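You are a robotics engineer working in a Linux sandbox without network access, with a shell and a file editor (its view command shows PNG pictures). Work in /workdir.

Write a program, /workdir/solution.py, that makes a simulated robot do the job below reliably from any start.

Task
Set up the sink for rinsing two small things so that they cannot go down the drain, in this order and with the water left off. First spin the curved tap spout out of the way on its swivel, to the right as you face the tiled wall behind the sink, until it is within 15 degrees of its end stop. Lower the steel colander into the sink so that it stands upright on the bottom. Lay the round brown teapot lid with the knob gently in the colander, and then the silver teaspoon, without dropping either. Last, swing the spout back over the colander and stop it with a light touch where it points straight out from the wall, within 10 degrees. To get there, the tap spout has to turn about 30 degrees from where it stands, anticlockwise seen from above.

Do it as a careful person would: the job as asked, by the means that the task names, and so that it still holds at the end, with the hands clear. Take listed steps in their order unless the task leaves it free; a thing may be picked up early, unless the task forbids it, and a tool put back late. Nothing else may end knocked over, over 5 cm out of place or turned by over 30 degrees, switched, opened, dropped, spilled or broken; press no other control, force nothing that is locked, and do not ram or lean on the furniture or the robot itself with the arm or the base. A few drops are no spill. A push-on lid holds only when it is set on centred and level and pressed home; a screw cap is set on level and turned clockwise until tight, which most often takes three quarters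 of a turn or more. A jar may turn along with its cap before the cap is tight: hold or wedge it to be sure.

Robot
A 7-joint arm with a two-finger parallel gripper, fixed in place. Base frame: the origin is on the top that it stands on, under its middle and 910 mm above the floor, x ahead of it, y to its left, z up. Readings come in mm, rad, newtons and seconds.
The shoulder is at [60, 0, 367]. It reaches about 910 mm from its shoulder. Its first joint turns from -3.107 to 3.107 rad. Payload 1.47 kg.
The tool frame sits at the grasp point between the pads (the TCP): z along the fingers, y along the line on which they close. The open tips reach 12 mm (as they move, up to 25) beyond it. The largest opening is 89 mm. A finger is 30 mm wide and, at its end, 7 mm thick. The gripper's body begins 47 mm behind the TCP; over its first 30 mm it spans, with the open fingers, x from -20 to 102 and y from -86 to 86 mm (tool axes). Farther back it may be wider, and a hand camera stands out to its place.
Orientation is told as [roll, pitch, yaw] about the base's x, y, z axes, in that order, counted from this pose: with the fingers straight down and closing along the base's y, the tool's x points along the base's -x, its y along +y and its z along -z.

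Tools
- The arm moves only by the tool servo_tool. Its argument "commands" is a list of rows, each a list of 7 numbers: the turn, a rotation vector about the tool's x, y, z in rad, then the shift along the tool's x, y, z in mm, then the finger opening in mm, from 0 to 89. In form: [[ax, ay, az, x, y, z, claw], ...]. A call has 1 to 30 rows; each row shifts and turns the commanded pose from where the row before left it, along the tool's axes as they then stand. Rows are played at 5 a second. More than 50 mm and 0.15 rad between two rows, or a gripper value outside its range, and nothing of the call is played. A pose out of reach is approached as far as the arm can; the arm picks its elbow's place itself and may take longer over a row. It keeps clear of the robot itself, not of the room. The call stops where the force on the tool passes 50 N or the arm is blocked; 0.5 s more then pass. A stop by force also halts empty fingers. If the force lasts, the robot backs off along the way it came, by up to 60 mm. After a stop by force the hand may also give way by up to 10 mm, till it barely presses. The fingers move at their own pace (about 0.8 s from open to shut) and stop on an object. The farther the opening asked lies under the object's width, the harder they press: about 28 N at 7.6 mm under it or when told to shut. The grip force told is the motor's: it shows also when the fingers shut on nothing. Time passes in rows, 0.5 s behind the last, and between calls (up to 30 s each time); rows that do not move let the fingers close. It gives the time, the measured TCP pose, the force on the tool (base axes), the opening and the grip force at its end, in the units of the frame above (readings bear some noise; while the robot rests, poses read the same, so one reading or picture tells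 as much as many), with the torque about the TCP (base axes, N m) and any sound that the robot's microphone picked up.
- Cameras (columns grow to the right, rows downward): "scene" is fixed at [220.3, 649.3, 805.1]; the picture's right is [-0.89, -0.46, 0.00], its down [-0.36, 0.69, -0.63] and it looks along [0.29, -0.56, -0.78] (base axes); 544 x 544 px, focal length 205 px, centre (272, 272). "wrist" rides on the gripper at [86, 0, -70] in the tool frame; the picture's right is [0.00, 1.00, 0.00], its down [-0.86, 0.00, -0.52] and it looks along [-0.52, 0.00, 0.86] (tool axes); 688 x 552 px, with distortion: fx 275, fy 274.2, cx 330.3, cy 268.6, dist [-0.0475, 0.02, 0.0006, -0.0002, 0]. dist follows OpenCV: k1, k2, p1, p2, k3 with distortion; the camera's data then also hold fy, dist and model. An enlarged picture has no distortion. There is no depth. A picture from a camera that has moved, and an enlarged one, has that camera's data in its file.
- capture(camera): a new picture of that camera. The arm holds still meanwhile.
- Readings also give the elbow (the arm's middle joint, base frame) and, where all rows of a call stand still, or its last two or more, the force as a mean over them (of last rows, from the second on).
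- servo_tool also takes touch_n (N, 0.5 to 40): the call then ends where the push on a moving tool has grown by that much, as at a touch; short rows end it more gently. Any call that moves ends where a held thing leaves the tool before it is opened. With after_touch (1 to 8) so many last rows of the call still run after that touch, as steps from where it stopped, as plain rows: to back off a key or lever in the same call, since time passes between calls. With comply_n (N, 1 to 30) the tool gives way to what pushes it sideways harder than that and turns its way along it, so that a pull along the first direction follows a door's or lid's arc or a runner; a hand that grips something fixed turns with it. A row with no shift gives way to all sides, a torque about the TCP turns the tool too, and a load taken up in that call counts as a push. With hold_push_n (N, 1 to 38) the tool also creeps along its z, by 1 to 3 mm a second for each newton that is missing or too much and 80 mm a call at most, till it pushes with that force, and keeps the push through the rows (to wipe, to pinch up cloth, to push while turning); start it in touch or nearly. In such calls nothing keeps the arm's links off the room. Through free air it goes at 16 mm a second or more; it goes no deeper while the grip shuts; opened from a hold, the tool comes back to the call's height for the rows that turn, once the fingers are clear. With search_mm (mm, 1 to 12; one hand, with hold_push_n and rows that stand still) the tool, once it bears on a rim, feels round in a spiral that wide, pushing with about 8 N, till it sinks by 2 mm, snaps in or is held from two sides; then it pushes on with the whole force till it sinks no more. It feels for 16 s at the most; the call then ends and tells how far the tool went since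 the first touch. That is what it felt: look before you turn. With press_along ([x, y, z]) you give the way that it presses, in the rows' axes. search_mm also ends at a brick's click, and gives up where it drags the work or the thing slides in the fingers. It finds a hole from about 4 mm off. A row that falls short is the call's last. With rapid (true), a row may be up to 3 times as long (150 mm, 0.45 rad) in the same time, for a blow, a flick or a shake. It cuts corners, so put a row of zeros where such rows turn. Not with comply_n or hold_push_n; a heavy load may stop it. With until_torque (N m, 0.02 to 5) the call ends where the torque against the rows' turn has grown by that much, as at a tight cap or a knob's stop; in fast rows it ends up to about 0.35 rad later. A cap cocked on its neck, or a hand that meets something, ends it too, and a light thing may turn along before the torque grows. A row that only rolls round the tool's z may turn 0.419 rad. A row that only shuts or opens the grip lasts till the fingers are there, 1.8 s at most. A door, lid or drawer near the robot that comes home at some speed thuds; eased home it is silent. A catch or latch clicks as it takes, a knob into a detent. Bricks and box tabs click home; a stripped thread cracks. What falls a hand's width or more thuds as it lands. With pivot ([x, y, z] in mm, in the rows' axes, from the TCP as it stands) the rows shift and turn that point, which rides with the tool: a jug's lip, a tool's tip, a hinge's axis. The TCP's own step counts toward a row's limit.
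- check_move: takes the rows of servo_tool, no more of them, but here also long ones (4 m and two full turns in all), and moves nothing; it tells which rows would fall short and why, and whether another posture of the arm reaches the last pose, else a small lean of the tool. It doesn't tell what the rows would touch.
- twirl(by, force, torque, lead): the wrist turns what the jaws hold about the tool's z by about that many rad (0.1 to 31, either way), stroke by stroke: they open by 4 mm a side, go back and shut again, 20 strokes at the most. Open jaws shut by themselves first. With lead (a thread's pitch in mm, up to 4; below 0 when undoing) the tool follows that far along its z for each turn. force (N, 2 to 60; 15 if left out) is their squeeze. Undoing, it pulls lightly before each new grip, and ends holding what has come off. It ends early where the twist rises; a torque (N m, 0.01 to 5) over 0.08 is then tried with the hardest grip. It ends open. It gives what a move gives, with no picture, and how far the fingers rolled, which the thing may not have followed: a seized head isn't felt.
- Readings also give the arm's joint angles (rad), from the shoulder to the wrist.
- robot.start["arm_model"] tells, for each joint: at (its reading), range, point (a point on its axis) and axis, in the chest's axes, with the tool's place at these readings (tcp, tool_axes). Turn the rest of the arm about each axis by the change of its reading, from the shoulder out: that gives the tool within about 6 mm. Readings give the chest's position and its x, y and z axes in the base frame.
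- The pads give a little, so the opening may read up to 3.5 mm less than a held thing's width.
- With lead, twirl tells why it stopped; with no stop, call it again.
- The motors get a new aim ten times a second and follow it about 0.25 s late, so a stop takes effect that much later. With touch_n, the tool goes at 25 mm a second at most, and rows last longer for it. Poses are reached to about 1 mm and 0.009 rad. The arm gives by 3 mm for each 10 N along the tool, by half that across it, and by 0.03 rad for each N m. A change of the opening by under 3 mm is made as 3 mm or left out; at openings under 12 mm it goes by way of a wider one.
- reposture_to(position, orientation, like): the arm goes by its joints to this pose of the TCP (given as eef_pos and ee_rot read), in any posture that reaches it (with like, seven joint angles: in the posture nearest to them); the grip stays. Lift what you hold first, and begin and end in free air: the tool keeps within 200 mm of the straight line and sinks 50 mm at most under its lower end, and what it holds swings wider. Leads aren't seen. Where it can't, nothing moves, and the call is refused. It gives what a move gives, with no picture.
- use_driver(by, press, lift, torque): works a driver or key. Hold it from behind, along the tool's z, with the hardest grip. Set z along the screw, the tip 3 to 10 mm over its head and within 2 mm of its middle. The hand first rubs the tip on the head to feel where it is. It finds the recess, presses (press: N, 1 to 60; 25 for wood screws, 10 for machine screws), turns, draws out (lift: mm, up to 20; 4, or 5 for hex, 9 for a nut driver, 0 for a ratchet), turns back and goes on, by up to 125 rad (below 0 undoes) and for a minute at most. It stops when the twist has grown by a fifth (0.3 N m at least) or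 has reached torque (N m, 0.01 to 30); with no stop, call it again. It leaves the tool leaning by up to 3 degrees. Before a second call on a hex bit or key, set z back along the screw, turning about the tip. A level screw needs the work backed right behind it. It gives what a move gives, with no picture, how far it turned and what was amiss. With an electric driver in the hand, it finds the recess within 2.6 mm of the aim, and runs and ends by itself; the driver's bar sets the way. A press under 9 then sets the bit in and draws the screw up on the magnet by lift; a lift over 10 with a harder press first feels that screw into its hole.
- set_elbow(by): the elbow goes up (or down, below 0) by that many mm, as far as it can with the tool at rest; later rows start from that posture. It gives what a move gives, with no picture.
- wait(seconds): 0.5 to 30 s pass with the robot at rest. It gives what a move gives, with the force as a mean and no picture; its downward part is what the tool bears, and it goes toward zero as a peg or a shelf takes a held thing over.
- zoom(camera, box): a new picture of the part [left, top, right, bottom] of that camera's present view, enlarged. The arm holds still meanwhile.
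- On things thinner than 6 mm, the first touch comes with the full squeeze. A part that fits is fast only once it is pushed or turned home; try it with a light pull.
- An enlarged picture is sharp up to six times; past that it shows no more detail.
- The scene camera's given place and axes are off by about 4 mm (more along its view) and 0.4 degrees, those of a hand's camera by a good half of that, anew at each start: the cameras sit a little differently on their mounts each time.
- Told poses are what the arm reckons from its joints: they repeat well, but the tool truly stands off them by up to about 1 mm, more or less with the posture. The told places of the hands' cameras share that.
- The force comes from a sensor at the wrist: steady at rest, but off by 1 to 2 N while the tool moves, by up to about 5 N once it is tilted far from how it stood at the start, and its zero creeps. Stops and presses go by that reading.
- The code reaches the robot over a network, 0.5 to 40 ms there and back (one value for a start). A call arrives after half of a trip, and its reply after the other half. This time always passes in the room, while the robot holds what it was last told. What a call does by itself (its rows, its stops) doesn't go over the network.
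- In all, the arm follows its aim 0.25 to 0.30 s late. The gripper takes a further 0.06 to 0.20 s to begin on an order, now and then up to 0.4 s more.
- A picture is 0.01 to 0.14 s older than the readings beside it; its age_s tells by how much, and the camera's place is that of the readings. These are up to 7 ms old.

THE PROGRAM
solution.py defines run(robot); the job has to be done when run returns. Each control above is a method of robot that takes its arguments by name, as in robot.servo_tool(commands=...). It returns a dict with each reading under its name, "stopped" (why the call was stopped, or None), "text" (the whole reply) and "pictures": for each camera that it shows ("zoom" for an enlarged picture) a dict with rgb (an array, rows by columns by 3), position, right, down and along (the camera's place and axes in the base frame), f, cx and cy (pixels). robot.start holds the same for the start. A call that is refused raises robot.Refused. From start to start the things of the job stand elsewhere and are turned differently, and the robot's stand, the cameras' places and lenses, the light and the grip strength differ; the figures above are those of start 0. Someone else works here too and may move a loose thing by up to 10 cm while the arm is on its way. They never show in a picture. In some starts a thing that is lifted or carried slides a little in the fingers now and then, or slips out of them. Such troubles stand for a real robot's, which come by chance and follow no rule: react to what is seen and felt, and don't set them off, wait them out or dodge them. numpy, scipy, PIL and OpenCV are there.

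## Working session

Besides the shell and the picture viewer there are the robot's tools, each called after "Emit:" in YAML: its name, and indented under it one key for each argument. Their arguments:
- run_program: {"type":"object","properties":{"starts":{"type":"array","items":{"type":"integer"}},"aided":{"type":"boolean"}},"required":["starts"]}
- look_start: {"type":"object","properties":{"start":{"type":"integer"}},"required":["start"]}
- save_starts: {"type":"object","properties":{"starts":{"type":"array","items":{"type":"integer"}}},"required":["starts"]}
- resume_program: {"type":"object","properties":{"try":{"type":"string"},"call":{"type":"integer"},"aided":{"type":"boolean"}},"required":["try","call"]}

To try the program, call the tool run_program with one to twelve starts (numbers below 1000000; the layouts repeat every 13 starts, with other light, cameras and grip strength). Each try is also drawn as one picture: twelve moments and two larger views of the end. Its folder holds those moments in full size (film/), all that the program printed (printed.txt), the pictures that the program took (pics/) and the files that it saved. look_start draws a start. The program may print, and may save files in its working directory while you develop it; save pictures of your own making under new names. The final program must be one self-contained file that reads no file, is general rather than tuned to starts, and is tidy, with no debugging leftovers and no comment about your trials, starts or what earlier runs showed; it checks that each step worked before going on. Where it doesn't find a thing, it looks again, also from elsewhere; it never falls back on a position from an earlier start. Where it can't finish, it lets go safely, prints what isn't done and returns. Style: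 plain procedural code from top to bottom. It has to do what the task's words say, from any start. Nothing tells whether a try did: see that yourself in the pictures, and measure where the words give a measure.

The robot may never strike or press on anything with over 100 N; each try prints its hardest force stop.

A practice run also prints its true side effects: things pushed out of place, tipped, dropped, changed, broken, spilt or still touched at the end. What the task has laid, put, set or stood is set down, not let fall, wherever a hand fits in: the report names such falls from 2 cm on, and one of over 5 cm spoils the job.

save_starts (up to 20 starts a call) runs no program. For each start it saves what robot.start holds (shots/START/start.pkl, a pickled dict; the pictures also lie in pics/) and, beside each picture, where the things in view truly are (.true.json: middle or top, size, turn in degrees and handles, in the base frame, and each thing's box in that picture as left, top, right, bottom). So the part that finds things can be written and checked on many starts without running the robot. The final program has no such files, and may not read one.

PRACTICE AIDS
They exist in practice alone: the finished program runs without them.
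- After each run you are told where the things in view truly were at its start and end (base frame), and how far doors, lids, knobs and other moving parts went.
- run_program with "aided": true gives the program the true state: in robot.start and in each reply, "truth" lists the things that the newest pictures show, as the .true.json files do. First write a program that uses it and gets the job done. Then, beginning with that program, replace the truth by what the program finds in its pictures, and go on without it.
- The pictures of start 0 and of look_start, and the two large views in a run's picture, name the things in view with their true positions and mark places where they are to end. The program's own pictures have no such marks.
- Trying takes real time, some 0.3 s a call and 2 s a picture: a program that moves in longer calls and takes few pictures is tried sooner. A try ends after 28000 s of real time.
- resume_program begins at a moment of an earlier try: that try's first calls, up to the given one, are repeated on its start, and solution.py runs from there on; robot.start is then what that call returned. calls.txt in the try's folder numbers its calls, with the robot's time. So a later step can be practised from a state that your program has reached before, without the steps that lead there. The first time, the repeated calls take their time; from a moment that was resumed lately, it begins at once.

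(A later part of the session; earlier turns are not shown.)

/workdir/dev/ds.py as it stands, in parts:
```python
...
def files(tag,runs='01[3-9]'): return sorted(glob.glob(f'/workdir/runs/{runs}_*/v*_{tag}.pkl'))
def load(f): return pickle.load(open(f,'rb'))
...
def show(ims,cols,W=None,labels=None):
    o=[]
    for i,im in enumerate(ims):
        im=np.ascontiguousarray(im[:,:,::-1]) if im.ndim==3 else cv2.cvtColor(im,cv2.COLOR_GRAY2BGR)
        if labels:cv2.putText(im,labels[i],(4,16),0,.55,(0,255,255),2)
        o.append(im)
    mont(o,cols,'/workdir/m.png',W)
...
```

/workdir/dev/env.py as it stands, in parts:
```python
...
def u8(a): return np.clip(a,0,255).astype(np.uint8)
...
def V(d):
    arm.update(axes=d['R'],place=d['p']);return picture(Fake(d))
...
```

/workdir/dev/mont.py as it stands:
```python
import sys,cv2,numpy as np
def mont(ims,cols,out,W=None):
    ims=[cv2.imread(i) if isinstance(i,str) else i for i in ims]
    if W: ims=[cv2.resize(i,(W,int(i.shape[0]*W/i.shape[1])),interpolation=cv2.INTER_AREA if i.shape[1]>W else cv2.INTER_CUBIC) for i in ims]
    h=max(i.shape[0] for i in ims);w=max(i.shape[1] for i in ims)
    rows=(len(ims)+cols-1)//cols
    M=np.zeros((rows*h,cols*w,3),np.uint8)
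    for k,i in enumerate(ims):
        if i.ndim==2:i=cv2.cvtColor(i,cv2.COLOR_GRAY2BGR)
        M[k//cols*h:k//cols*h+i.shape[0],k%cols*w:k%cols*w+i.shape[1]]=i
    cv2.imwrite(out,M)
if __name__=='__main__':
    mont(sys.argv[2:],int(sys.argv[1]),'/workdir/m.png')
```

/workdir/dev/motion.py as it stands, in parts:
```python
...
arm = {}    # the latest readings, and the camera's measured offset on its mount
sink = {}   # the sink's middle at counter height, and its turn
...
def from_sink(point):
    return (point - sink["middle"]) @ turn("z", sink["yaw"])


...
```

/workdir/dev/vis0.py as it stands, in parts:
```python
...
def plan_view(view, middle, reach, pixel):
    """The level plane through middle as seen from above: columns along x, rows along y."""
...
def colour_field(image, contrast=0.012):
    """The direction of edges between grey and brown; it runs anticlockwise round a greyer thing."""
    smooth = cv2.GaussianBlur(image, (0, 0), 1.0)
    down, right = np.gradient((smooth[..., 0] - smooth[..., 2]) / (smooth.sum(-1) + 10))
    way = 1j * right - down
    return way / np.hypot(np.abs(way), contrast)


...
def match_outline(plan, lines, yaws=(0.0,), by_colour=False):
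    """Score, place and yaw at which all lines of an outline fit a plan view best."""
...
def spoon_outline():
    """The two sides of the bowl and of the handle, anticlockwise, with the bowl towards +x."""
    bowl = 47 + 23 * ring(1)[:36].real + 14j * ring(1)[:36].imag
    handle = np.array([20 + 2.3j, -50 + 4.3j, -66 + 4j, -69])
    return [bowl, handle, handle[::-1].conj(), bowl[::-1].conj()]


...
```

```bash
cd /workdir; cat dev/steps.py; cat dev/hook.py; cat dev/l.sh dev/build.sh dev/env.py dev/ds.py
```

```text
# Looking round

def look(robot, camera, axes):
    move(robot, camera - axes @ CAMERA, axes, claw=89)
    return picture(robot)


def look_by_sink(robot, x, y, z, yaw, pitch):
    return look(robot, by_sink(x, y, z), hand(sink["yaw"] + yaw, pitch))


def search(robot, name, see, least, viewpoints):
    """Look from one viewpoint after another until the thing is seen well enough."""
    for viewpoint in viewpoints:
        score, place, yaw = see(look_by_sink(robot, *viewpoint))
        if score > least:
            return place, yaw
    raise Mishap(f"the {name} is not to be seen")


def confirm(robot, name, see, least, place):
    """Look once more from close by, since someone may have moved the thing meanwhile."""
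    score, now, _ = see(picture(robot))
    if score < least or np.linalg.norm(now - place) > 7:
        raise Mishap(f"the {name} is no longer where it was seen")


def look_into_colander(robot):
    """A picture from above the sink, and the colander's place if it stands upright on the bottom."""
    view = look_by_sink(robot, *SINK_VIEWS[0])
    score, middle, _ = see_colander(view, foot=-SINK_DEPTH)
    return view, middle if score > 0.55 else None


# The steps: each looks first, and tells True if it sees its work done; else it has a go at it

def find_sink(robot):
    for x, y in ((430, -330), (320, -300), (560, -300)):
        view = look(robot, np.array([x, y, 330.0]), hand(90, 28))
        calibrate_camera(view)
        score, sink["middle"], sink["yaw"] = see_sink(view)
        if score > 0.6:
            sink["middle"], sink["yaw"] = search(robot, "sink", see_sink, 0.6, SINK_VIEWS)
            return True
    raise Mishap("the sink is not to be seen")


def fork(angle, back=0.0):
    """The pose with one finger on each side of the spout, when that stands at this angle."""
    axes = hand(sink["yaw"] + 104 + 0.65 * angle, 50)
    return by_sink(*TAP_PIVOT, 179) + 102 * heading(sink["yaw"] + 90 + angle) - back * axes[:, 2], axes


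def swing_spout(robot, goal):
    """One finger of the open fork swings the spout, and the other stops it lightly at the goal."""
    _, angle = search(robot, "spout", see_spout, 0.45, SPOUT_VIEWS)
    if abs(angle - goal) < 5:
        return True
    move(robot, *fork(angle, 70), claw=36)
    if feel(robot, [fork(angle)], 4, step=8):
        raise Mishap("a finger met the spout")
    way = np.sign(goal - angle)
    arc = np.linspace(angle, goal + (FORK_PLAY + 2) * way, 10)[1:]
    feel(robot, [fork(part) for part in arc], 4, step=12)
    feel(robot, [fork(goal - FORK_PLAY * way)], 3)
    move(robot, *fork(goal))
    move(robot, *fork(goal, 70), step=20)
    return False


def swing_spout_aside(robot):
    return swing_spout(robot, SPOUT_ASIDE)


def swing_spout_back(robot):
    return swing_spout(robot, 0.0)


def rim_grasp(middle, side):
    """The pose that pinches the colander's rim on this side, leaning as its wall does."""
    return middle + 117 * UP + 111 * heading(side), hand(side + 90, 0, -20)


def lower_colander(robot):
    if look_into_colander(robot)[1] is not None:
        return True
    middle, yaw = search(robot, "colander", see_colander, 0.5, COLANDER_VIEWS)
    place, axes = rim_grasp(middle, np.clip(sink["yaw"] + 45, yaw + 33, yaw + 90))

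    # Close to the base the arm can't fold enough for that grip; another one first moves it out.
    out, wrist = np.zeros(3), place - WRIST_BACK * axes[:, 2] - SHOULDER
    too_close = np.linalg.norm(wrist[:2]) < 225
    if too_close:
        while np.linalg.norm((wrist + out)[:2]) < 240:
            out += 2 * heading(sink["yaw"] - 45)
        axes = axes @ turn("z", 180) @ turn("y", 24)

    move(robot, place - 65 * axes[:, 2], axes, claw=40)
    confirm(robot, "colander", see_colander, 0.3, middle)
    if feel(robot, [(place, axes)], 4, step=8):
        raise Mishap("a finger met the colander")
    take(robot, "colander", 3, 20)
    move(robot, place + 20 * UP, step=10)
    if too_close:
        move(robot, place + 20 * UP + out, step=15)
        feel_down(robot, place[2] - 15, 3)
        let_go(robot, 22)
        return False

    goal, axes = rim_grasp(by_sink(0.5, 3, -SINK_DEPTH), sink["yaw"] + 45)
    x, y, _ = from_sink(place)
    move(robot, by_sink(x + 10, max(y, 118), 173), axes, step=20)
    move(robot, by_sink(-20, 118, 173), step=25)
    move(robot, at_height(goal, 173), step=25)
    for nudge in (0, 7, -7, 0):     # an early touch is a handle on the sink's edge
        move(robot, goal + 36 * UP + nudge * heading(sink["yaw"]), step=15)
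        if not feel_down(robot, goal[2] - 20, 3):
            raise Mishap("the bottom of the sink was not felt")
        if arm["place"][2] < goal[2] + 7:
            break
    arm["held"] = None
    move(robot, arm["place"] + 5 * axes[:, 1], claw=20)
    let_go(robot, 20)
    return False


def lay_lid(robot):
    view, middle = look_into_colander(robot)
    if middle is None:
        raise Mishap("the colander is not upright in the sink")
    score, place, _ = see_lid(view, foot=26 - SINK_DEPTH)
    if score > 0.5 and np.linalg.norm((place - middle)[:2]) < 80:
        return True
    place, _ = search(robot, "lid", see_lid, 0.55, LID_VIEWS)
    move(robot, at_height(place, 100), hand(sink["yaw"] - 70), claw=44)
    confirm(robot, "lid", see_lid, 0.55, place)
    move(robot, at_height(place, 66))
    if feel_down(robot, 48.5, 2) and arm["place"][2] > 54:
        raise Mishap("a finger met the lid")
    take(robot, "lid", 12, 26)
    move(robot, at_height(place, 70), step=10)
    move(robot, at_height(middle, 70), hand(sink["yaw"]), step=25)
    move(robot, at_height(middle + 26 * heading(sink["yaw"]), -45), step=25)
    if not feel_down(robot, -80, 2):
        raise Mishap("the bottom of the colander was not felt")
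    let_go(robot, 34)
    return False


def lay_spoon(robot):
    view, middle = look_into_colander(robot)
    if middle is None:
        raise Mishap("the colander is not upright in the sink")
    if "without spoon" in sink and new_area(sink["without spoon"], view, middle) > 600:
        return True
    centre, yaw = search(robot, "spoon", see_spoon, 0.6, SPOON_VIEWS)
    place, axes = centre - 8 * heading(yaw), hand((yaw + 20) % 180 - 20)
    move(robot, at_height(place, 85), axes, claw=26)
    confirm(robot, "spoon", see_spoon, 0.55, centre)
    move(robot, at_height(place, 38))
    feel_down(robot, 15, 2)
    move(robot, arm["place"] + 2 * UP)
    take(robot, "spoon", 3, 14)
    sink["without spoon"] = view
    move(robot, at_height(place, 50), step=10)
    goal = middle + turn("z", sink["yaw"]) @ [-36, (centre - place) @ axes[:, 0] - 10, 0]
    move(robot, at_height(goal, 55), hand(sink["yaw"] + 90, 15), step=25)
    move(robot, at_height(goal, -50), step=25)
    if not feel_down(robot, -95, 1.5):
        raise Mishap("the bottom of the colander was not felt")
    let_go(robot, 16)
    return False


def recover(robot):
    """Set down what is still held where it was taken, and get the fingers clear."""
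    if arm["held"]:
        place, axes = arm["taken at"]
        try:
            move(robot, at_height(arm["place"], place[2] + 50), step=15)
            move(robot, place + 50 * UP, axes, step=20)
        except Mishap as mishap:
            print(f"While putting it back, {mishap}.")
        feel_down(robot, place[2] - SINK_DEPTH, 2.5)
    if arm["claw"] < 80:
        let_go(robot, max(arm["claw"], arm["width"] + 14))


def carry_out(robot, step):
    for _ in range(6):
        try:
            if step(robot):
                return True
        except Mishap as mishap:
            print(f"Trying again, as {mishap}.")
            recover(robot)
    return False


def run(robot):
    arm.update({"claw": 89.0, "held": None, "camera offset": np.zeros(3)})
    sink.clear()
    read(robot.start)
    to_do = [("finding the sink", find_sink),
             ("swinging the spout aside", swing_spout_aside),
             ("lowering the colander into the sink", lower_colander),
             ("laying the teapot lid in the colander", lay_lid),
             ("laying the teaspoon in the colander", lay_spoon),
             ("swinging the spout back", swing_spout_back)]
    try:
        swing_elbow_out(robot)
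        while to_do and carry_out(robot, to_do[0][1]):
            to_do.pop(0)
    except (Mishap, robot.Refused) as trouble:
        print(f"Stopping, as {trouble}.")
    print("Not done: " + ", ".join(name for name, _ in to_do) + "." if to_do else "All done.")


import pickle,sys
class Spy:
    def __init__(s,robot):
        s.r=robot;s.start=robot.start;s.Refused=robot.Refused;s.log=open('log.txt','w');s.T={};s.n=0;s.k=0
    def say(s,*a):print(*a,file=s.log,flush=True)
    def __getattr__(s,name):
        f=getattr(s.r,name)
        def g(**k):
            r=f(**k);s.k+=1
            t=r.get('truth',[]);t=t.get('things',t) if isinstance(t,dict) else t
            if isinstance(t,dict):t=sum([v if isinstance(v,list) else [v] for v in t.values()],[])
            T={o['name']:o for o in t}
            if 'elbow' in r and name not in('capture','zoom'):
                s.say(s.k,name[:5],len(k.get('commands','')),'t',r['time'],r['eef_pos'],'el',round(r['elbow'][2]),'q',np.round(r['joint angles'],1)[3:],'F',r['contact_force'],*(['T',r['wrist_torque']] if arm['held'] else []),'w',r['gripper_width'],('STOP '+r['stopped'][:110]) if r.get('stopped') else '')
                x=[t for t in r['text'].split('\n') if t.split(':')[0] not in('time','eef_pos','ee_rot','contact_force','wrist_torque','gripper_width','gripper_force','joint angles','elbow','chest position','chest axes','stopped','stops so far') and not t.startswith(('joints allow','stopped in','hardest press'))]
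                if x:s.say('    NOTE',' | '.join(x)[:300])
            if name in('capture','zoom'):
                s.T.update(T);s.n+=1
                fr=sys._getframe(1);st=[]
                while fr and fr.f_code.co_name not in('run','carry_out'):st.append(fr.f_code.co_name);fr=fr.f_back
                tag='-'.join(x.split('_')[-1] for x in st[::-1] if x not in('picture','look','look_by_sink','swing_spout'))
                pic=r['pictures']['zoom' if name=='zoom' else k['camera']]
                pickle.dump(dict(pic=pic,truth=T,all=dict(s.T),p=arm['place'],R=arm['axes'],w=arm['width'],offset=arm['camera offset'],sink={k:sink[k] for k in('middle','yaw') if k in sink}),open(f"v{s.n:02d}_{tag}.pkl",'wb'))
                s.say(s.k,' SNAP',s.n,tag,*[f"{k[-5:]}{o['centre'] if 'now' not in o else ''} {o.get('now',o.get('yaw'))}/{o.get('tilt','')}" for k,o in T.items() if k in('tap spout','colander','teapot lid','teaspoon')])
            return r
        return g
def _wrap(n):
    f=globals()[n]
    def g(*a,**k):
        r=f(*a,**k);_spy.say('      SEE',n,*([round(float(r[0]),2),np.round(r[1],1).tolist(),r[2]] if isinstance(r,tuple) else [r]));return r
    globals()[n]=g
for _n in('see_sink','see_spout','see_colander','see_lid','see_spoon','new_area'):_wrap(_n)
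_run=run;_let_go=let_go;_recover=recover
def let_go(robot,opening):
    if SNAPS:picture(robot)
    _let_go(robot,opening)
def recover(robot):
    _spy.say('RECOVER');picture(robot);_recover(robot)
def run(robot):
    global _spy
    _spy=Spy(robot);_run(_spy)
SNAPS=True
grep -v TEXT $1/log.txt | sed 's/\.0\b//g; s/the commanded pose.*//; s/tap spou\[[^]]*\]/sp/; s/  */ /g' | cut -c1-190
cd /workdir/dev; cat motion.py vis0.py steps.py $* > ../solution.py
import sys,os,time;sys.path.insert(0,'/workdir/dev')
from ds import *
exec(open('/workdir/dev/motion.py').read())
exec(open('/workdir/dev/vis0.py').read())
np.set_printoptions(precision=1,suppress=True,linewidth=170)
def u8(a): return np.clip(a,0,255).astype(np.uint8)
class Fake:
    def __init__(s,d):s.d=d
    def capture(s,camera):return {'pictures':{'wrist':s.d['pic']}}
def V(d):
    arm.update(axes=d['R'],place=d['p']);return picture(Fake(d))
def VC(f):
    run=os.path.dirname(f);fn=run+'/off4.pkl'
    if not os.path.exists(fn):
        d=load(sorted(glob.glob(run+'/v*.pkl'))[0]);arm['camera offset']=np.zeros(3);calibrate_camera(V(d))
        pickle.dump((arm['camera offset'],see_sink(V(load((sorted(glob.glob(run+'/v*_insink.pkl'))+sorted(glob.glob(run+'/v02*.pkl')))[0])),np.array([430,-380,0.]))),open(fn,'wb'))
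    off,(s,m,y)=load(fn);arm['camera offset']=off;sink.update(middle=m,yaw=y)
    d=load(f);return d,V(d)
def report(tag,o,t0=None):
    o=np.array(o,float);print(f'{tag:14s} n={len(o)} score {o[:,0].min():.2f}/{o[:,0].mean():.2f}/{o[:,0].max():.2f} err',o[:,1:].mean(0),o[:,1:].std(0),np.abs(o[:,1:]).max(0),'' if t0 is None else f'{(time.time()-t0)/len(o):.1f}s',flush=True)
import pickle,glob,cv2,numpy as np,sys
sys.path.insert(0,'/workdir/dev')
from mont import mont
def files(tag,runs='01[3-9]'): return sorted(glob.glob(f'/workdir/runs/{runs}_*/v*_{tag}.pkl'))
def load(f): return pickle.load(open(f,'rb'))
def name(f): return f.split('/')[-2].replace('start','')+f.split('/')[-1][:3]
def show(ims,cols,W=None,labels=None):
    o=[]
    for i,im in enumerate(ims):
        im=np.ascontiguousarray(im[:,:,::-1]) if im.ndim==3 else cv2.cvtColor(im,cv2.COLOR_GRAY2BGR)
        if labels:cv2.putText(im,labels[i],(4,16),0,.55,(0,255,255),2)
        o.append(im)
    mont(o,cols,'/workdir/m.png',W)
if __name__=='__main__':
    fs=sum([sorted(glob.glob('/workdir/runs/'+a)) for a in sys.argv[3:]],[])
    show([load(f)['pic']['rgb'] for f in fs],int(sys.argv[1]),int(sys.argv[2]),[name(f) for f in fs])
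```

```bash
cd /workdir; sh dev/l.sh runs/016_start139 | tail -32 | cut -c1-150; ls runs/016_start139 | tr '\n' ' '; python3 dev/ds.py 3 660 '016_start139/v1[3-5]*'
```

```text
 SEE see_spoon 0.5 [167.3, -106.6, 8] 248
RECOVER
107 SNAP 34 recover spout 56.3/ ander[470, -405, -75] 179/1 t lid[489, -406, -96] -105/1 spoon[385, -209, 7] 9/0
108 servo 8 t 160.5 [470.6, -348.1, 108.5] el 381 q [2.1 1.5 0.9 0.2] F [-0.3, 1.2, 0.9] w 88.8 
109 SNAP 35 spoon-colander spout 56.3/ ander[470, -405, -75] 179/1 t lid[489, -406, -96] -105/1 spoon[385, -209, 7] 9/0
 SEE see_colander 0.91 [469.5, -405.4, -138] 1.5
110 servo 6 t 163.7 [302.2, -182.8, 149.1] el 429 q [2.9 1.5 0.9 0.3] F [-0.5, 1.5, 0.6] w 88.8 
111 SNAP 36 spoon-search spout 56.3/ ander[470, -405, -75] 179/1 t lid[489, -406, -96] -105/1 spoon[385, -209, 7] 9/0
 SEE see_spoon 0.55 [498.1, -214.9, 8] 4
112 servo 4 t 166.7 [229.8, -297.6, 150.5] el 430 q [ 2.8 1.7 0.9 -0.3] F [-0.3, 1.4, 0.9] w 88.8 
113 SNAP 37 spoon-search spout 56.3/ ander[470, -405, -75] 179/1 t lid[489, -406, -96] -105/1 spoon[385, -209, 7] 9/0
 SEE see_spoon 0.54 [19.4, -179.2, 8] 172
114 servo 7 t 170.3 [205.7, -272.2, 159.7] el 414 q [2.8 1.2 1.1 0.7] F [0.6, 0.8, 1.1] w 88.8 
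115 SNAP 38 spoon-search spout 56.3/ ander[470, -405, -75] 179/1 t lid[489, -406, -96] -105/1 spoon[385, -209, 7] 9/0
 SEE see_spoon 0.52 [165.3, -115.5, 8] 72
RECOVER
116 SNAP 39 recover spout 56.3/ ander[470, -405, -75] 179/1 t lid[489, -406, -96] -105/1 spoon[385, -209, 7] 9/0
117 servo 8 t 175 [469.7, -349.6, 109.7] el 390 q [2.1 1.5 0.9 0.2] F [-0.1, 1.6, 1.1] w 88.8 
118 SNAP 40 spoon-colander spout 56.3/ ander[470, -405, -75] 179/1 t lid[489, -406, -96] -105/1 spoon[385, -209, 7] 9/0
 SEE see_colander 0.93 [469.2, -405.7, -138] -0.5
119 servo 6 t 178.2 [301.8, -184.4, 151] el 441 q [2.9 1.4 0.9 0.3] F [-0.3, 1.5, 0.9] w 88.8 
120 SNAP 41 spoon-search spout 56.3/ ander[470, -405, -75] 179/1 t lid[489, -406, -96] -105/1 spoon[385, -209, 7] 9/0
 SEE see_spoon 0.57 [498.7, -215.6, 8] 4
121 servo 4 t 182.1 [230.2, -297.4, 149.4] el 446 q [ 2.8 1.7 0.8 -0.3] F [-0.4, 1.4, 0.9] w 88.8 
122 set_e 0 t 183 [230.2, -297.3, 149.4] el 428 q [ 2.8 1.7 0.9 -0.3] F [-0.1, 1.8, 0.7] w 88.8 
123 SNAP 42 spoon-search spout 56.3/ ander[470, -405, -75] 179/1 t lid[489, -406, -96] -105/1 spoon[385, -209, 7] 9/0
 SEE see_spoon 0.54 [19.6, -179.6, 8] 172
124 servo 7 t 186.8 [205.8, -270.8, 160.6] el 411 q [2.8 1.2 1.1 0.7] F [0.7, 0.7, 0.8] w 88.8 
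125 SNAP 43 spoon-search spout 56.3/ ander[470, -405, -75] 179/1 t lid[489, -406, -96] -105/1 spoon[385, -209, 7] 9/0
 SEE see_spoon 0.5 [167.6, -103.3, 8] 252
RECOVER
126 SNAP 44 recover spout 56.3/ ander[470, -405, -75] 179/1 t lid[489, -406, -96] -105/1 spoon[385, -209, 7] 9/0
calls.txt film film.png log.txt pics printed.txt solution.py v01_sink.pkl v02_sink-search.pkl v03_aside-search.pkl v04_aside-search.pkl v05_colander-colander.pkl v06_colander-search.pkl v07_colander-confirm.pkl v08_colander-go.pkl v09_colander-colander.pkl v10_lid-colander.pkl v11_lid-search.pkl v12_lid-confirm.pkl v13_lid-go.pkl v14_lid-colander.pkl v15_spoon-colander.pkl v16_spoon-search.pkl v17_spoon-search.pkl v18_spoon-search.pkl v19_recover.pkl v20_spoon-colander.pkl v21_spoon-search.pkl v22_spoon-search.pkl v23_spoon-search.pkl v24_recover.pkl v25_spoon-colander.pkl v26_spoon-search.pkl v27_spoon-search.pkl v28_spoon-search.pkl v29_recover.pkl v30_spoon-colander.pkl v31_spoon-search.pkl v32_spoon-search.pkl v33_spoon-search.pkl v34_recover.pkl v35_spoon-colander.pkl v36_spoon-search.pkl v37_spoon-search.pkl v38_spoon-search.pkl v39_recover.pkl v40_spoon-colander.pkl v41_spoon-search.pkl v42_spoon-search.pkl v43_spoon-search.pkl v44_recover.pkl 
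```

```bash
cd /workdir; python3 dev/ds.py 2 688 '016_start139/v1[5-8]*'
```

```text
(no output)
```

View /workdir/m.png

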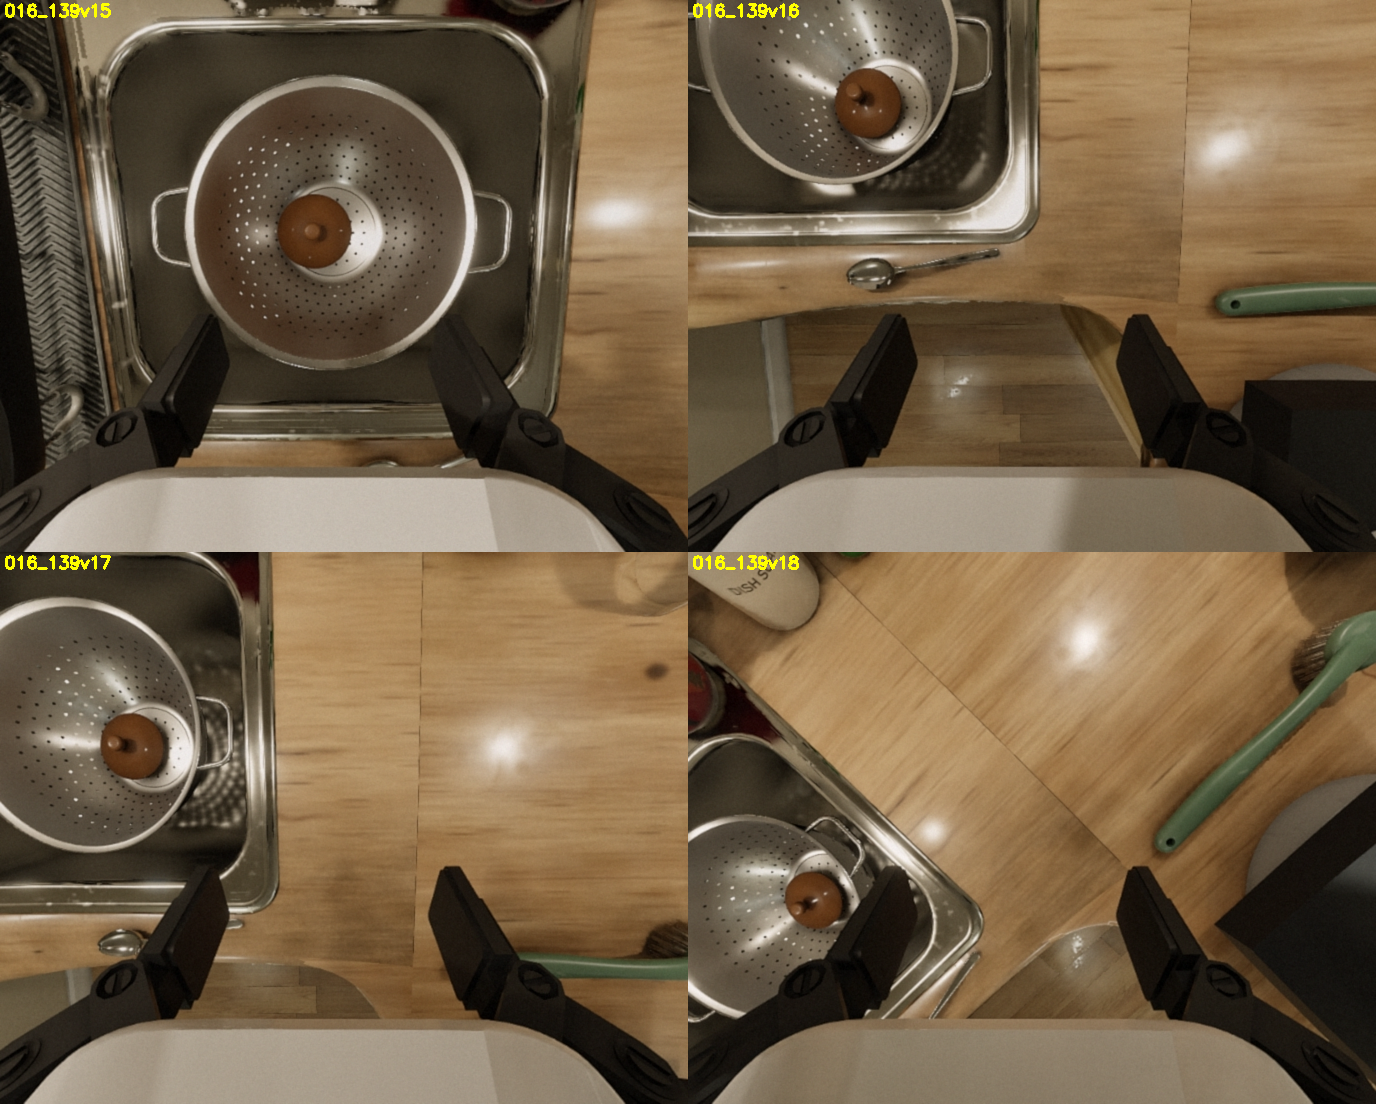

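```bash
cd /workdir; cat > dev/t30.py <<'E'
from env import *
f=files('spoon-search','016')
f=[x for x in f if '139' in x][0]
d=load(f);arm['camera offset']=d['offset']; sink.update(d['sink']);v=V(d)
print(d['all']['teaspoon'],sink)
c=np.array(d['all']['teaspoon']['centre'],float);c[2]=8
plan=plan_view(v,c,100,0.25)
fl=colour_field(plan_view(v,c,100,2)['image'])
im=u8(plan['image']).copy()
im2=im.copy()
for l in spoon_outline():
    p=l*np.exp(1j*np.radians(9))/0.25+400*(1+1j)
    cv2.polylines(im2,[np.c_[p.real,p.imag].astype(np.int32)],False,(0,255,0),1)
x,y,_=np.moveaxis(from_sink(plan['points']),-1,0)
im2[~((np.abs(x)>186)|(y>177))]//=2
for px in (2,1):
    p=plan_view(v,c,100,px)
    print(px,match_outline(p,spoon_outline(),range(0,20,2),by_colour=True))
    for l in spoon_outline():print('  ',match_outline(plan_view(v,c,78,px),[l],[9],by_colour=True))
show([im,im2],2,800)
E
cd dev; python3 t30.py
```

```text
{'name': 'teaspoon', 'centre': [385.0, -209.0, 7.0], 'size': [140.0, 29.0, 14.0], 'yaw': 9.0, 'tilt': 0, 'foot_top_z': [0.0, 14.0], 'handles': [[366.0, -212.0, 7.0]]} {'middle': array([ 470., -408.,    0.]), 'yaw': -0.5}
2 (np.float32(0.44950464), array([ 379.5, -213.4,    8. ]), 6.0)
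   (np.float32(0.8525266), array([ 383.7, -209.5,    8. ]), 9.0)
   (np.float32(0.8609363), array([ 381.4, -209.4,    8. ]), 9.0)
   (np.float32(0.36681485), array([ 383.3, -211.3,    8. ]), 9.0)
   (np.float32(0.4638298), array([ 388.1, -204.4,    8. ]), 9.0)
1 (np.float32(0.46935856), array([ 389. , -208.3,    8. ]), 12.0)
   (np.float32(0.7447063), array([ 384. , -209.6,    8. ]), 9.0)
   (np.float32(0.8139979), array([ 380.9, -209.1,    8. ]), 9.0)
   (np.float32(0.46270552), array([ 390.9, -209.3,    8. ]), 9.0)
   (np.float32(0.6506468), array([ 387.1, -205.5,    8. ]), 9.0)
```

View /workdir/m.png

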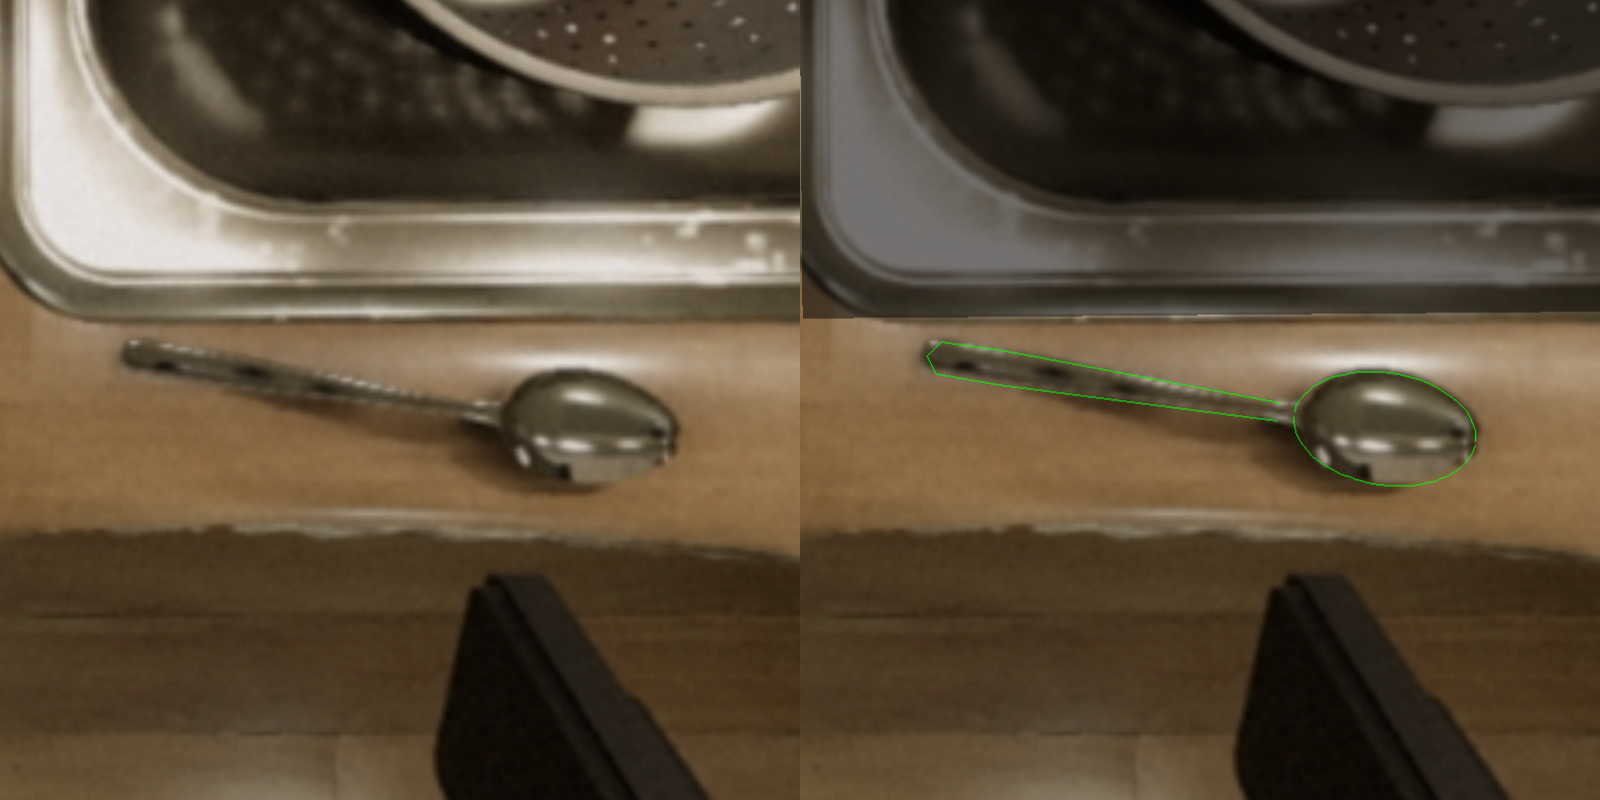

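```bash
cd /workdir; ls runs/013_*0*/ | head -40 | tr '\n' ' '; echo; ls runs/014_start107 | tr '\n' ' '; echo; ls -d runs/01[3-6]* | tr '\n' ' '; nproc; ls dev
```

```text
calls.txt film film.png log.txt off.pkl off2.pkl off3.pkl off4.pkl pics printed.txt solution.py v01_sink.pkl v02_sink.pkl v03_sink.pkl v04_spout.pkl v05_spoutb.pkl v06_spout.pkl v07_spoutb.pkl v08_insink.pkl v09_counter.pkl v10_colander.pkl v11_colhover.pkl v12_colgrip.pkl v13_colheld.pkl v14_colover.pkl v15_coldown.pkl v16_insink.pkl v17_lidin.pkl v18_lid.pkl v19_lidhover.pkl v20_lidgrip.pkl v21_lidheld.pkl v22_lidover.pkl v23_liddown.pkl v24_lidin.pkl v25_spoonin.pkl v26_spoon.pkl v27_spoonhover.pkl v28_spoongrip.pkl v29_spoonheld.pkl 
calls.txt film film.png log.txt off.pkl off2.pkl off3.pkl off4.pkl pics printed.txt solution.py v01_sink.pkl v02_sink.pkl v03_sink.pkl v04_spout.pkl v05_spoutb.pkl v06_spout.pkl v07_spoutb.pkl v08_insink.pkl v09_counter.pkl v10_colander.pkl v11_colhover.pkl v12_colgrip.pkl v13_colheld.pkl v14_colover.pkl v15_coldown.pkl v16_insink.pkl v17_lidin.pkl v18_lid.pkl v19_lidhover.pkl v20_lidgrip.pkl v21_lidheld.pkl v22_lidover.pkl v23_liddown.pkl v24_lidin.pkl v25_spoonin.pkl v26_spoon.pkl v27_spoonhover.pkl v28_spoongrip.pkl v29_spoonheld.pkl v30_spoonover.pkl v31_spoondown.pkl v32_spoonfree.pkl v33_spoonin.pkl v34_spoonin.pkl v35_spout.pkl v36_spoutb.pkl v37_spout.pkl v38_spoutb.pkl v39_end.pkl 
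runs/013_start0 runs/013_start11 runs/014_start101 runs/014_start102 runs/014_start103 runs/014_start104 runs/014_start105 runs/014_start106 runs/014_start107 runs/014_start109 runs/014_start110 runs/014_start112 runs/015_start130 runs/015_start131 runs/015_start132 runs/015_start133 runs/016_start131 runs/016_start134 runs/016_start135 runs/016_start136 runs/016_start137 runs/016_start138 runs/016_start139 runs/016_start140 runs/016_start141 runs/016_start142 runs/016_start143 runs/016_start144 2
aided1.py
build.sh
cam.py
ds.py
env.py
env_old.py
hook.py
kin.py
l.sh
lib0.py
mont.py
motion.py
ov.py
p.sh
plan.py
steps.py
steps_a.py
sum.py
t1.py
t10.py
t11.py
t12.py
t13.py
t14.py
t15.py
t16.py
t17.py
t18.py
t19.py
t2.py
t20.py
t21.py
t22.py
t23.py
t24.py
t25.py
t26.py
t3.py
t30.py
t4.py
t5.py
t6.py
t7.py
t8.py
t9.py
vis0.py
vis_old.py
```

```bash
cd /workdir; sh dev/l.sh runs/016_start137 | tail -42 | cut -c1-170
```

```text
68 servo 1 t 101.1 [471.7, -350.1, 110] el 359 q [2.1 1.6 1. 0.2] F [0.4, 0, 0] w 88.7 
69 SNAP 15 spoon-colander spout 55.8/ ander[471, -406, -75] 179/1 t lid[492, -406, -96] -111/1 spoon[229, -232, 7] 83/0
 SEE see_colander 0.92 [472.1, -406.1, -138] 0
70 servo 7 t 103.7 [301.9, -186.6, 150.6] el 397 q [2.9 1.5 1. 0.3] F [0.3, 0, 0.2] w 88.7 
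71 SNAP 16 spoon-search spout 55.8/ ander[471, -406, -75] 179/1 t lid[492, -406, -96] -111/1 spoon[229, -232, 7] 83/0
 SEE see_spoon 0.82 [229.1, -232, 8] 84
72 servo 4 t 106.7 [229.3, -239.3, 85] el 444 q [ 2.7 1.6 1.2 -0.3] F [0.3, 0, 0.4] w 26.5 
73 set_e 0 t 107.7 [228.6, -239.5, 85] el 405 q [ 2.7 1.6 1.4 -0.3] F [0.3, 0, 0.3] w 26.5 
74 SNAP 17 spoon-confirm spout 55.8/ ander[471, -406, -75] 179/1 t lid[492, -406, -96] -111/1 spoon[229, -232, 7] 83/0
 SEE see_spoon 0.81 [229.4, -231.7, 8] 84
75 servo 2 t 110.3 [227.8, -239.5, 37.3] el 389 q [ 2.7 1.8 1.3 -0.3] F [0.1, -0.4, 0.4] w 26.5 
76 servo 8 t 111.7 [228, -239.3, 31.2] el 388 q [ 2.7 1.8 1.3 -0.3] F [0.3, -0.1, 0.4] w 26.5 STOP stopped in row 4: the force on the tool changed by as much as was asked
77 servo 1 t 112.5 [228.2, -239.2, 33.2] el 389 q [ 2.7 1.8 1.3 -0.3] F [0.1, -0.2, 0.3] w 26.5 
78 servo 1 t 113.6 [228.3, -239.2, 34.2] el 389 q [ 2.7 1.8 1.3 -0.3] F [1, -0.6, 2.3] w 5.9 
 NOTE mean force: [0.45, -0.19, 1.34]
79 servo 2 t 114.6 [228.2, -240.1, 49.2] el 396 q [ 2.7 1.8 1.3 -0.3] F [0.2, 0.1, -0.1] T [-0.01, 0.03, 0] w 2.9 
80 servo 8 t 116.8 [367.2, -363.5, 53.3] el 354 q [ 2.2 1.7 1.2 -0.1] F [0.2, 0, 0] T [0.01, 0.04, 0] w 2.9 
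81 servo 4 t 118.3 [435.5, -424.4, 53.9] el 333 q [1.9 1.7 1.2 0. ] F [0.3, -0.1, 0] T [0.05, 0.05, -0.01] w 2.9 
82 servo 5 t 120.7 [436.3, -423.4, -48.7] el 299 q [1.7 1.8 1. 0. ] F [0.5, 0, 0] T [0.02, 0.07, -0.02] w 2.3 
83 servo 16 t 123.1 [435.8, -424.7, -70] el 297 q [1.7 1.8 0.9 0. ] F [0.3, -0.1, 0] T [0.04, 0.05, 0] w 2.3 STOP stopped in row 9: the force on the tool changed by as mu
84 SNAP 18 spoon-go spout 55.8/ ander[469, -405, -75] 179/1 t lid[490, -406, -95] -111/1 spoon[436, -473, -57] 67/61
85 servo 1 t 124.3 [436.1, -423.9, -69.8] el 297 q [1.7 1.8 0.9 0. ] F [0.2, -0.1, -0.1] w 16 
 NOTE mean force: [0.24, -0.11, 0.05]
86 servo 5 t 125.9 [435.6, -408.5, -11.3] el 331 q [1.8 1.7 1. 0. ] F [0.1, 0.1, 0] w 16 
87 servo 3 t 127.1 [435.5, -408.4, 99.6] el 384 q [2. 1.5 1.1 0. ] F [0.1, 0.1, 0.3] w 16 
88 servo 2 t 128.6 [471.8, -350.5, 110.6] el 363 q [2.1 1.6 1. 0.2] F [0.3, -0.1, 0] w 88.7 
89 SNAP 19 spoon-colander spout 55.8/ ander[471, -406, -75] 179/1 t lid[492, -406, -96] -111/1 spoon[439, -473, -56] 70/62
 SEE see_colander 0.89 [471.9, -406, -138] 2
 SEE new_area 1611
90 servo 6 t 131.9 [367.2, -411, 179] el 328 q [ 2.5 2.5 1. -1.1] F [0.4, -0.1, 0] w 88.7 
91 set_e 0 t 133 [366.8, -411, 178.6] el 401 q [ 2.5 2.5 0.9 -1.3] F [0.4, -0.1, -0.2] w 88.7 
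92 SNAP 20 back-search spout 55.8/ ander[471, -406, -75] 179/1 t lid[492, -406, -96] -111/1 spoon[439, -473, -56] 70/62
 SEE see_spout 0.77 [482.6, -596.2, 0] 55
93 servo 3 t 134.3 [357.8, -503.5, 224] el 416 q [ 2.3 2.3 1.3 -1.5] F [0.2, -0.2, 0] w 36 
94 servo 9 t 138.5 [399.3, -537.8, 180] el 390 q [ 2.1 2.4 1.2 -1.5] F [0.2, 0.1, -0.1] w 36 
95 servo 9 t 143.4 [492.3, -495.2, 178.3] el 381 q [ 1.8 1.7 0.4 -0.2] F [-1, 0.8, -0.5] w 36 
96 servo 4 t 144.8 [476.6, -494.4, 179.4] el 392 q [ 1.9 1.9 0.4 -0.5] F [1.2, 0.3, 0.1] w 36 
97 servo 1 t 145.5 [482.6, -494.7, 178.5] el 392 q [ 1.9 1.9 0.4 -0.4] F [0.4, -0.1, 0] w 36 
98 servo 4 t 146.9 [469, -441.4, 224.5] el 427 q [ 2.1 1.8 0.4 -0.4] F [0.5, -0.1, 0.2] w 36 
99 servo 3 t 148.2 [366.6, -411.8, 178.6] el 405 q [ 2.5 2.5 0.9 -1.3] F [0.4, 0.1, -0.1] w 88.7 
100 SNAP 21 back-search spout 0.3/ ander[471, -406, -75] 179/1 t lid[492, -406, -96] -111/1 spoon[439, -473, -56] 70/62
 SEE see_spout 0.68 [482.6, -596.2, 0] -0.5
```

```bash
cd /workdir; python3 dev/ds.py 3 620 '016_start137/v1[7-9]*' '016_start136/v1[7-9]*'; for d in runs/015* runs/016*; do echo $d $(sh dev/l.sh $d | awk '/spoon-confirm/{f=1} /spoon-go/{f=0; print $(NF-3),$(NF-2),$(NF-1),$NF} f&&/servo/{for(i=1;i<=NF;i++)if($i=="w")printf "%s ",$(i+1)}'); done
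```

```text
runs/015_start130 25.6 25.6 25.6 7.2 7.2 7.2 7.2 7.2 7.2 spoon[437, -417, -86] -89/14
runs/015_start131
runs/015_start132 26.4 26.1 26.4 7.3 7.3 7.3 7.3 7.3 7.3 spoon[432, -421, -88] -88/13
runs/015_start133 26.1 26.1 26.1 7.2 7.2 7.2 7.2 7.2 7.2 spoon[434, -421, -89] -91/14
runs/016_start131 26.4 26.4 26.4 7.5 7.5 7.5 7.5 7.5 7.2 spoon[433, -422, -92] 88/17
runs/016_start134 25.5 25.5 25.5 7.3 7.3 7.3 7.3 7.3 7.3 spoon[433, -422, -88] -90/14
runs/016_start135 25.5 25.5 25.5 7.2 7.2 7.2 7.2 7.2 7.2 spoon[434, -419, -90] -91/13
runs/016_start136 25.9 25.9 25.9 7.2 7.2 7.2 7.2 7.2 7.2 spoon[488, -420, -93] 90/15
runs/016_start137 26.5 26.5 26.5 5.9 2.9 2.9 2.9 2.3 2.3 spoon[436, -473, -57] 67/61
runs/016_start138 25.6 25.6 25.6 7.2 7.2 7.2 7.2 7.2 7.2 spoon[432, -421, -89] -90/14
runs/016_start139
runs/016_start140 26.4 26.4 26.4 7.2 7.2 7.2 7.2 7.2 7.2 spoon[434, -424, -92] 89/18
runs/016_start141 25.7 25.7 25.7 7.2 7.2 7.2 7.2 7.2 7.2 spoon[433, -422, -90] -91/13
runs/016_start142 25.9 25.9 25.9 7 7 7 7 7 7 spoon[436, -420, -93] 89/16
runs/016_start143 25.6 25.6 25.6 7.2 7.2 7.2 7.2 7.2 7.2 spoon[432, -421, -88] -89/12
runs/016_start144 26.5 26.5 26.5 7.2 7.2 7.2 7.2 7.2 7.2 spoon[436, -418, -92] 88/16
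```

View /workdir/m.png

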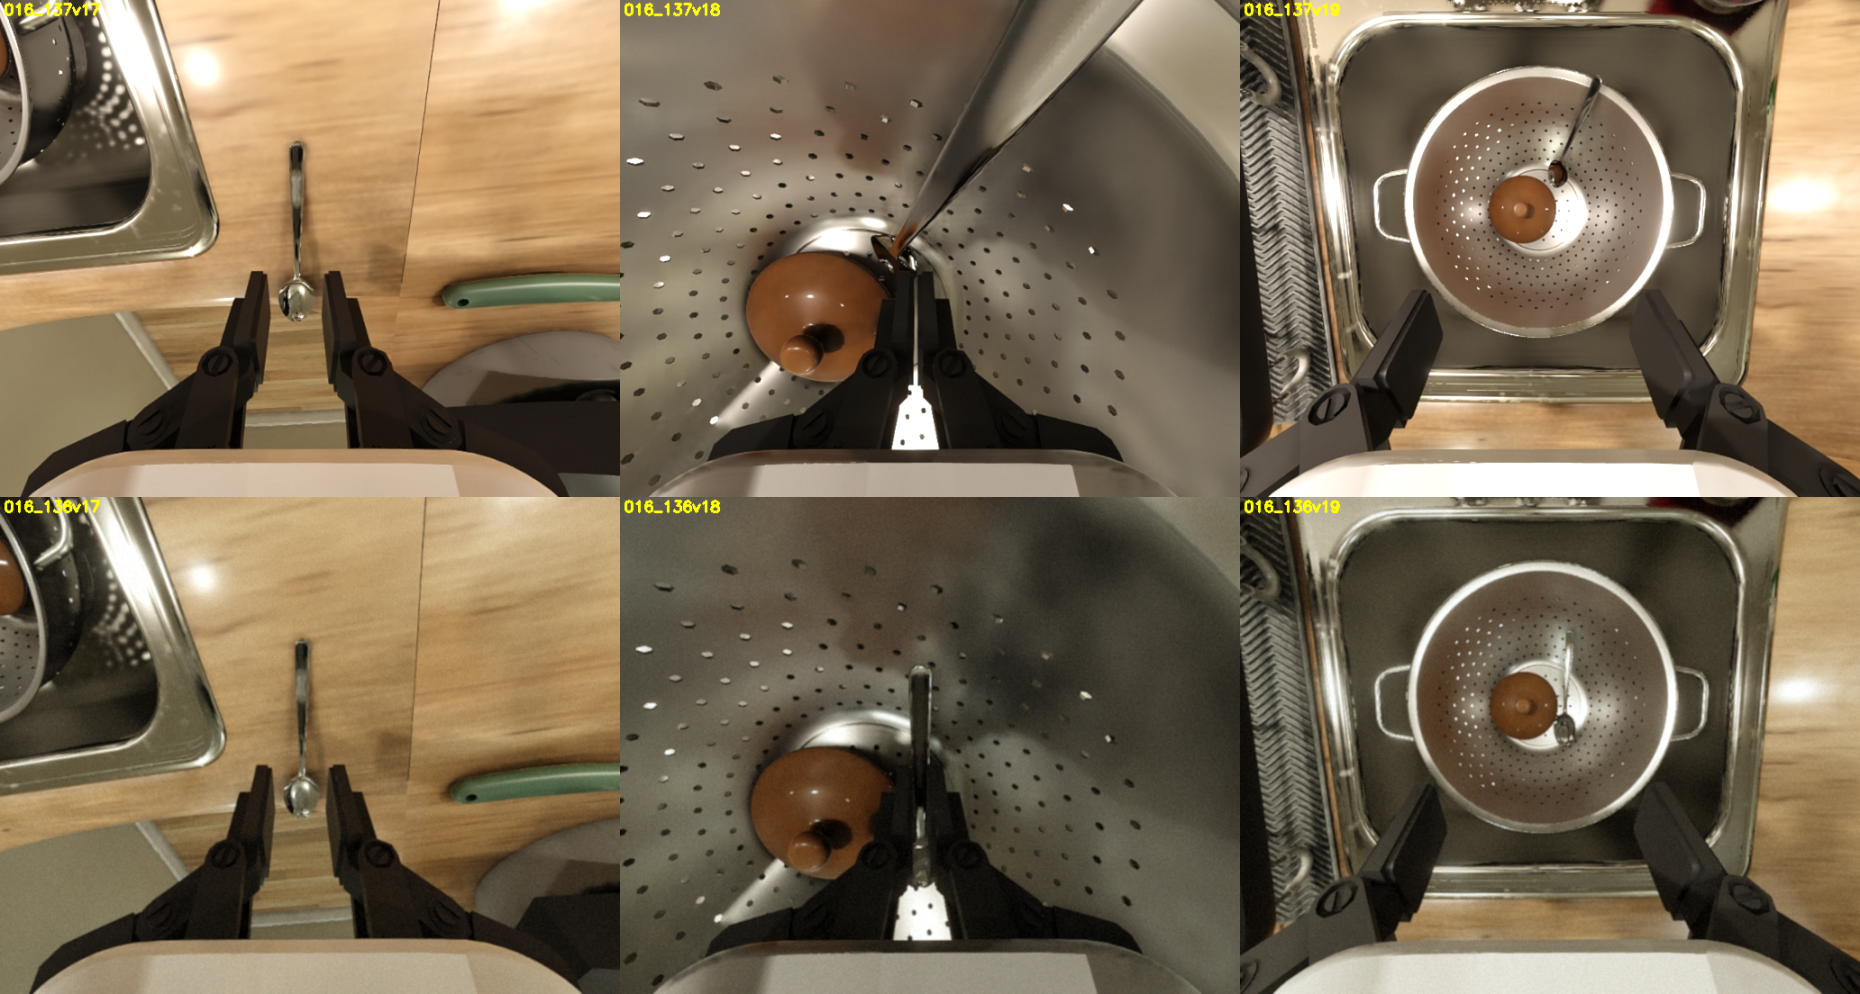

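```bash
cd /workdir; for d in runs/015* runs/016*; do echo $d $(sh dev/l.sh $d | awk '/spoon-confirm/{f=1;print $NF,$(NF-3),$(NF-2)} f&&/servo/{n++; if(n>=2&&n<=5){s=$0;sub(/.* t [0-9.]+ /,"",s);sub(/ el.*F/," F",s);sub(/STOP.*/,"",s);sub(/T \[.*\]/,"",s);if(n==2||n==4)print s}}'); done; cat runs/016_start137/printed.txt; grep -n "" runs/016_start137/calls.txt | sed -n 74,82p | cut -c1-250
```

```text
runs/015_start130 -99/0 spoon[223, -259, [225, -251.6, 25.4] F [-0.3, -0.3, 1] w 25.6 [224.2, -252.6, 27.4] F [0.2, -0.1, 0.1] w 7.2
runs/015_start131
runs/015_start132 -90/0 spoon[220, -230, [219.1, -221.4, 24.9] F [0.4, -0.1, 0.9] w 26.1 [218.6, -221.2, 26.8] F [0, -0.1, 0.2] w 7.3
runs/015_start133 -109/0 spoon[249, -231, [251.2, -224.4, 25.1] F [0.5, -0.2, 0.9] w 26.1 [251.2, -225.5, 27.2] F [0.2, -0.1, 0.3] w 7.2
runs/016_start131 5/0 spoon[309, -202, [299.8, -202.3, 25.3] F [0, -0.1, 0.6] w 26.4 [299.8, -202.3, 27.4] F [0.2, -0.3, -0.1] w 7.5
runs/016_start134 -90/0 spoon[220, -230, [219.1, -221, 25.1] F [-0.2, 0.1, 0.3] w 25.5 [218.7, -220.9, 27.1] F [-0.1, 0, -0.2] w 7.3
runs/016_start135 -70/0 spoon[245, -289, [242.3, -281.5, 25] F [0.1, 0.2, 0.4] w 25.5 [242.4, -281.5, 27.1] F [-0.1, 0.4, 0] w 7.2
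runs/016_start136 80/0 spoon[278, -239, [278.3, -247.8, 25.1] F [0.2, -0.4, 1] w 25.9 [278.1, -248.5, 27.2] F [0.2, -0.6, 0.3] w 7.2
runs/016_start137 83/0 spoon[229, -232, [228, -239.3, 31.2] F [0.3, -0.1, 0.4] w 26.5 [228.3, -239.2, 34.2] F [1, -0.6, 2.3] w 5.9
runs/016_start138 -60/0 spoon[238, -251, [230.8, -246.3, 25.3] F [0, 0.1, 1.2] w 25.6 [230.7, -246.5, 27.3] F [0, 0.1, 0.5] w 7.2
runs/016_start139
runs/016_start140 0/0 spoon[319, -184, [310.5, -185.4, 25] F [0, -0.7, 0.9] w 26.4 [310.5, -185.1, 27.1] F [0, -0.4, -0.1] w 7.2
runs/016_start141 -80/0 spoon[230, -244, [229.6, -237.2, 25.3] F [-0.4, 0.3, 0.7] w 25.7 [229.4, -237, 27.4] F [-0.2, -0.1, -0.1] w 7.2
runs/016_start142 117/0 spoon[238, -252, [241.8, -258.8, 25.2] F [0.1, 0.3, 0.4] w 25.9 [241.8, -259.8, 27.4] F [0.1, 0.2, -0.2] w 7
runs/016_start143 -99/0 spoon[223, -259, [223.5, -253.3, 25] F [0.2, -0.1, 0.4] w 25.6 [223.6, -253.4, 26.8] F [0, 0, -0.1] w 7.2
runs/016_start144 5/0 spoon[309, -202, [300.7, -199.8, 25.2] F [0, -0.2, 0.4] w 26.5 [300.5, -199.7, 26.9] F [-0.6, -0.1, -0.3] w 7.2
All done.
74:74 107.7 s capture
75:75 110.3 s servo_tool
76:76 111.7 s servo_tool
77:77 112.5 s servo_tool
78:78 113.6 s servo_tool
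79:79 114.6 s servo_tool
80:80 116.8 s servo_tool
81:81 118.3 s servo_tool
82:82 120.7 s servo_tool
```

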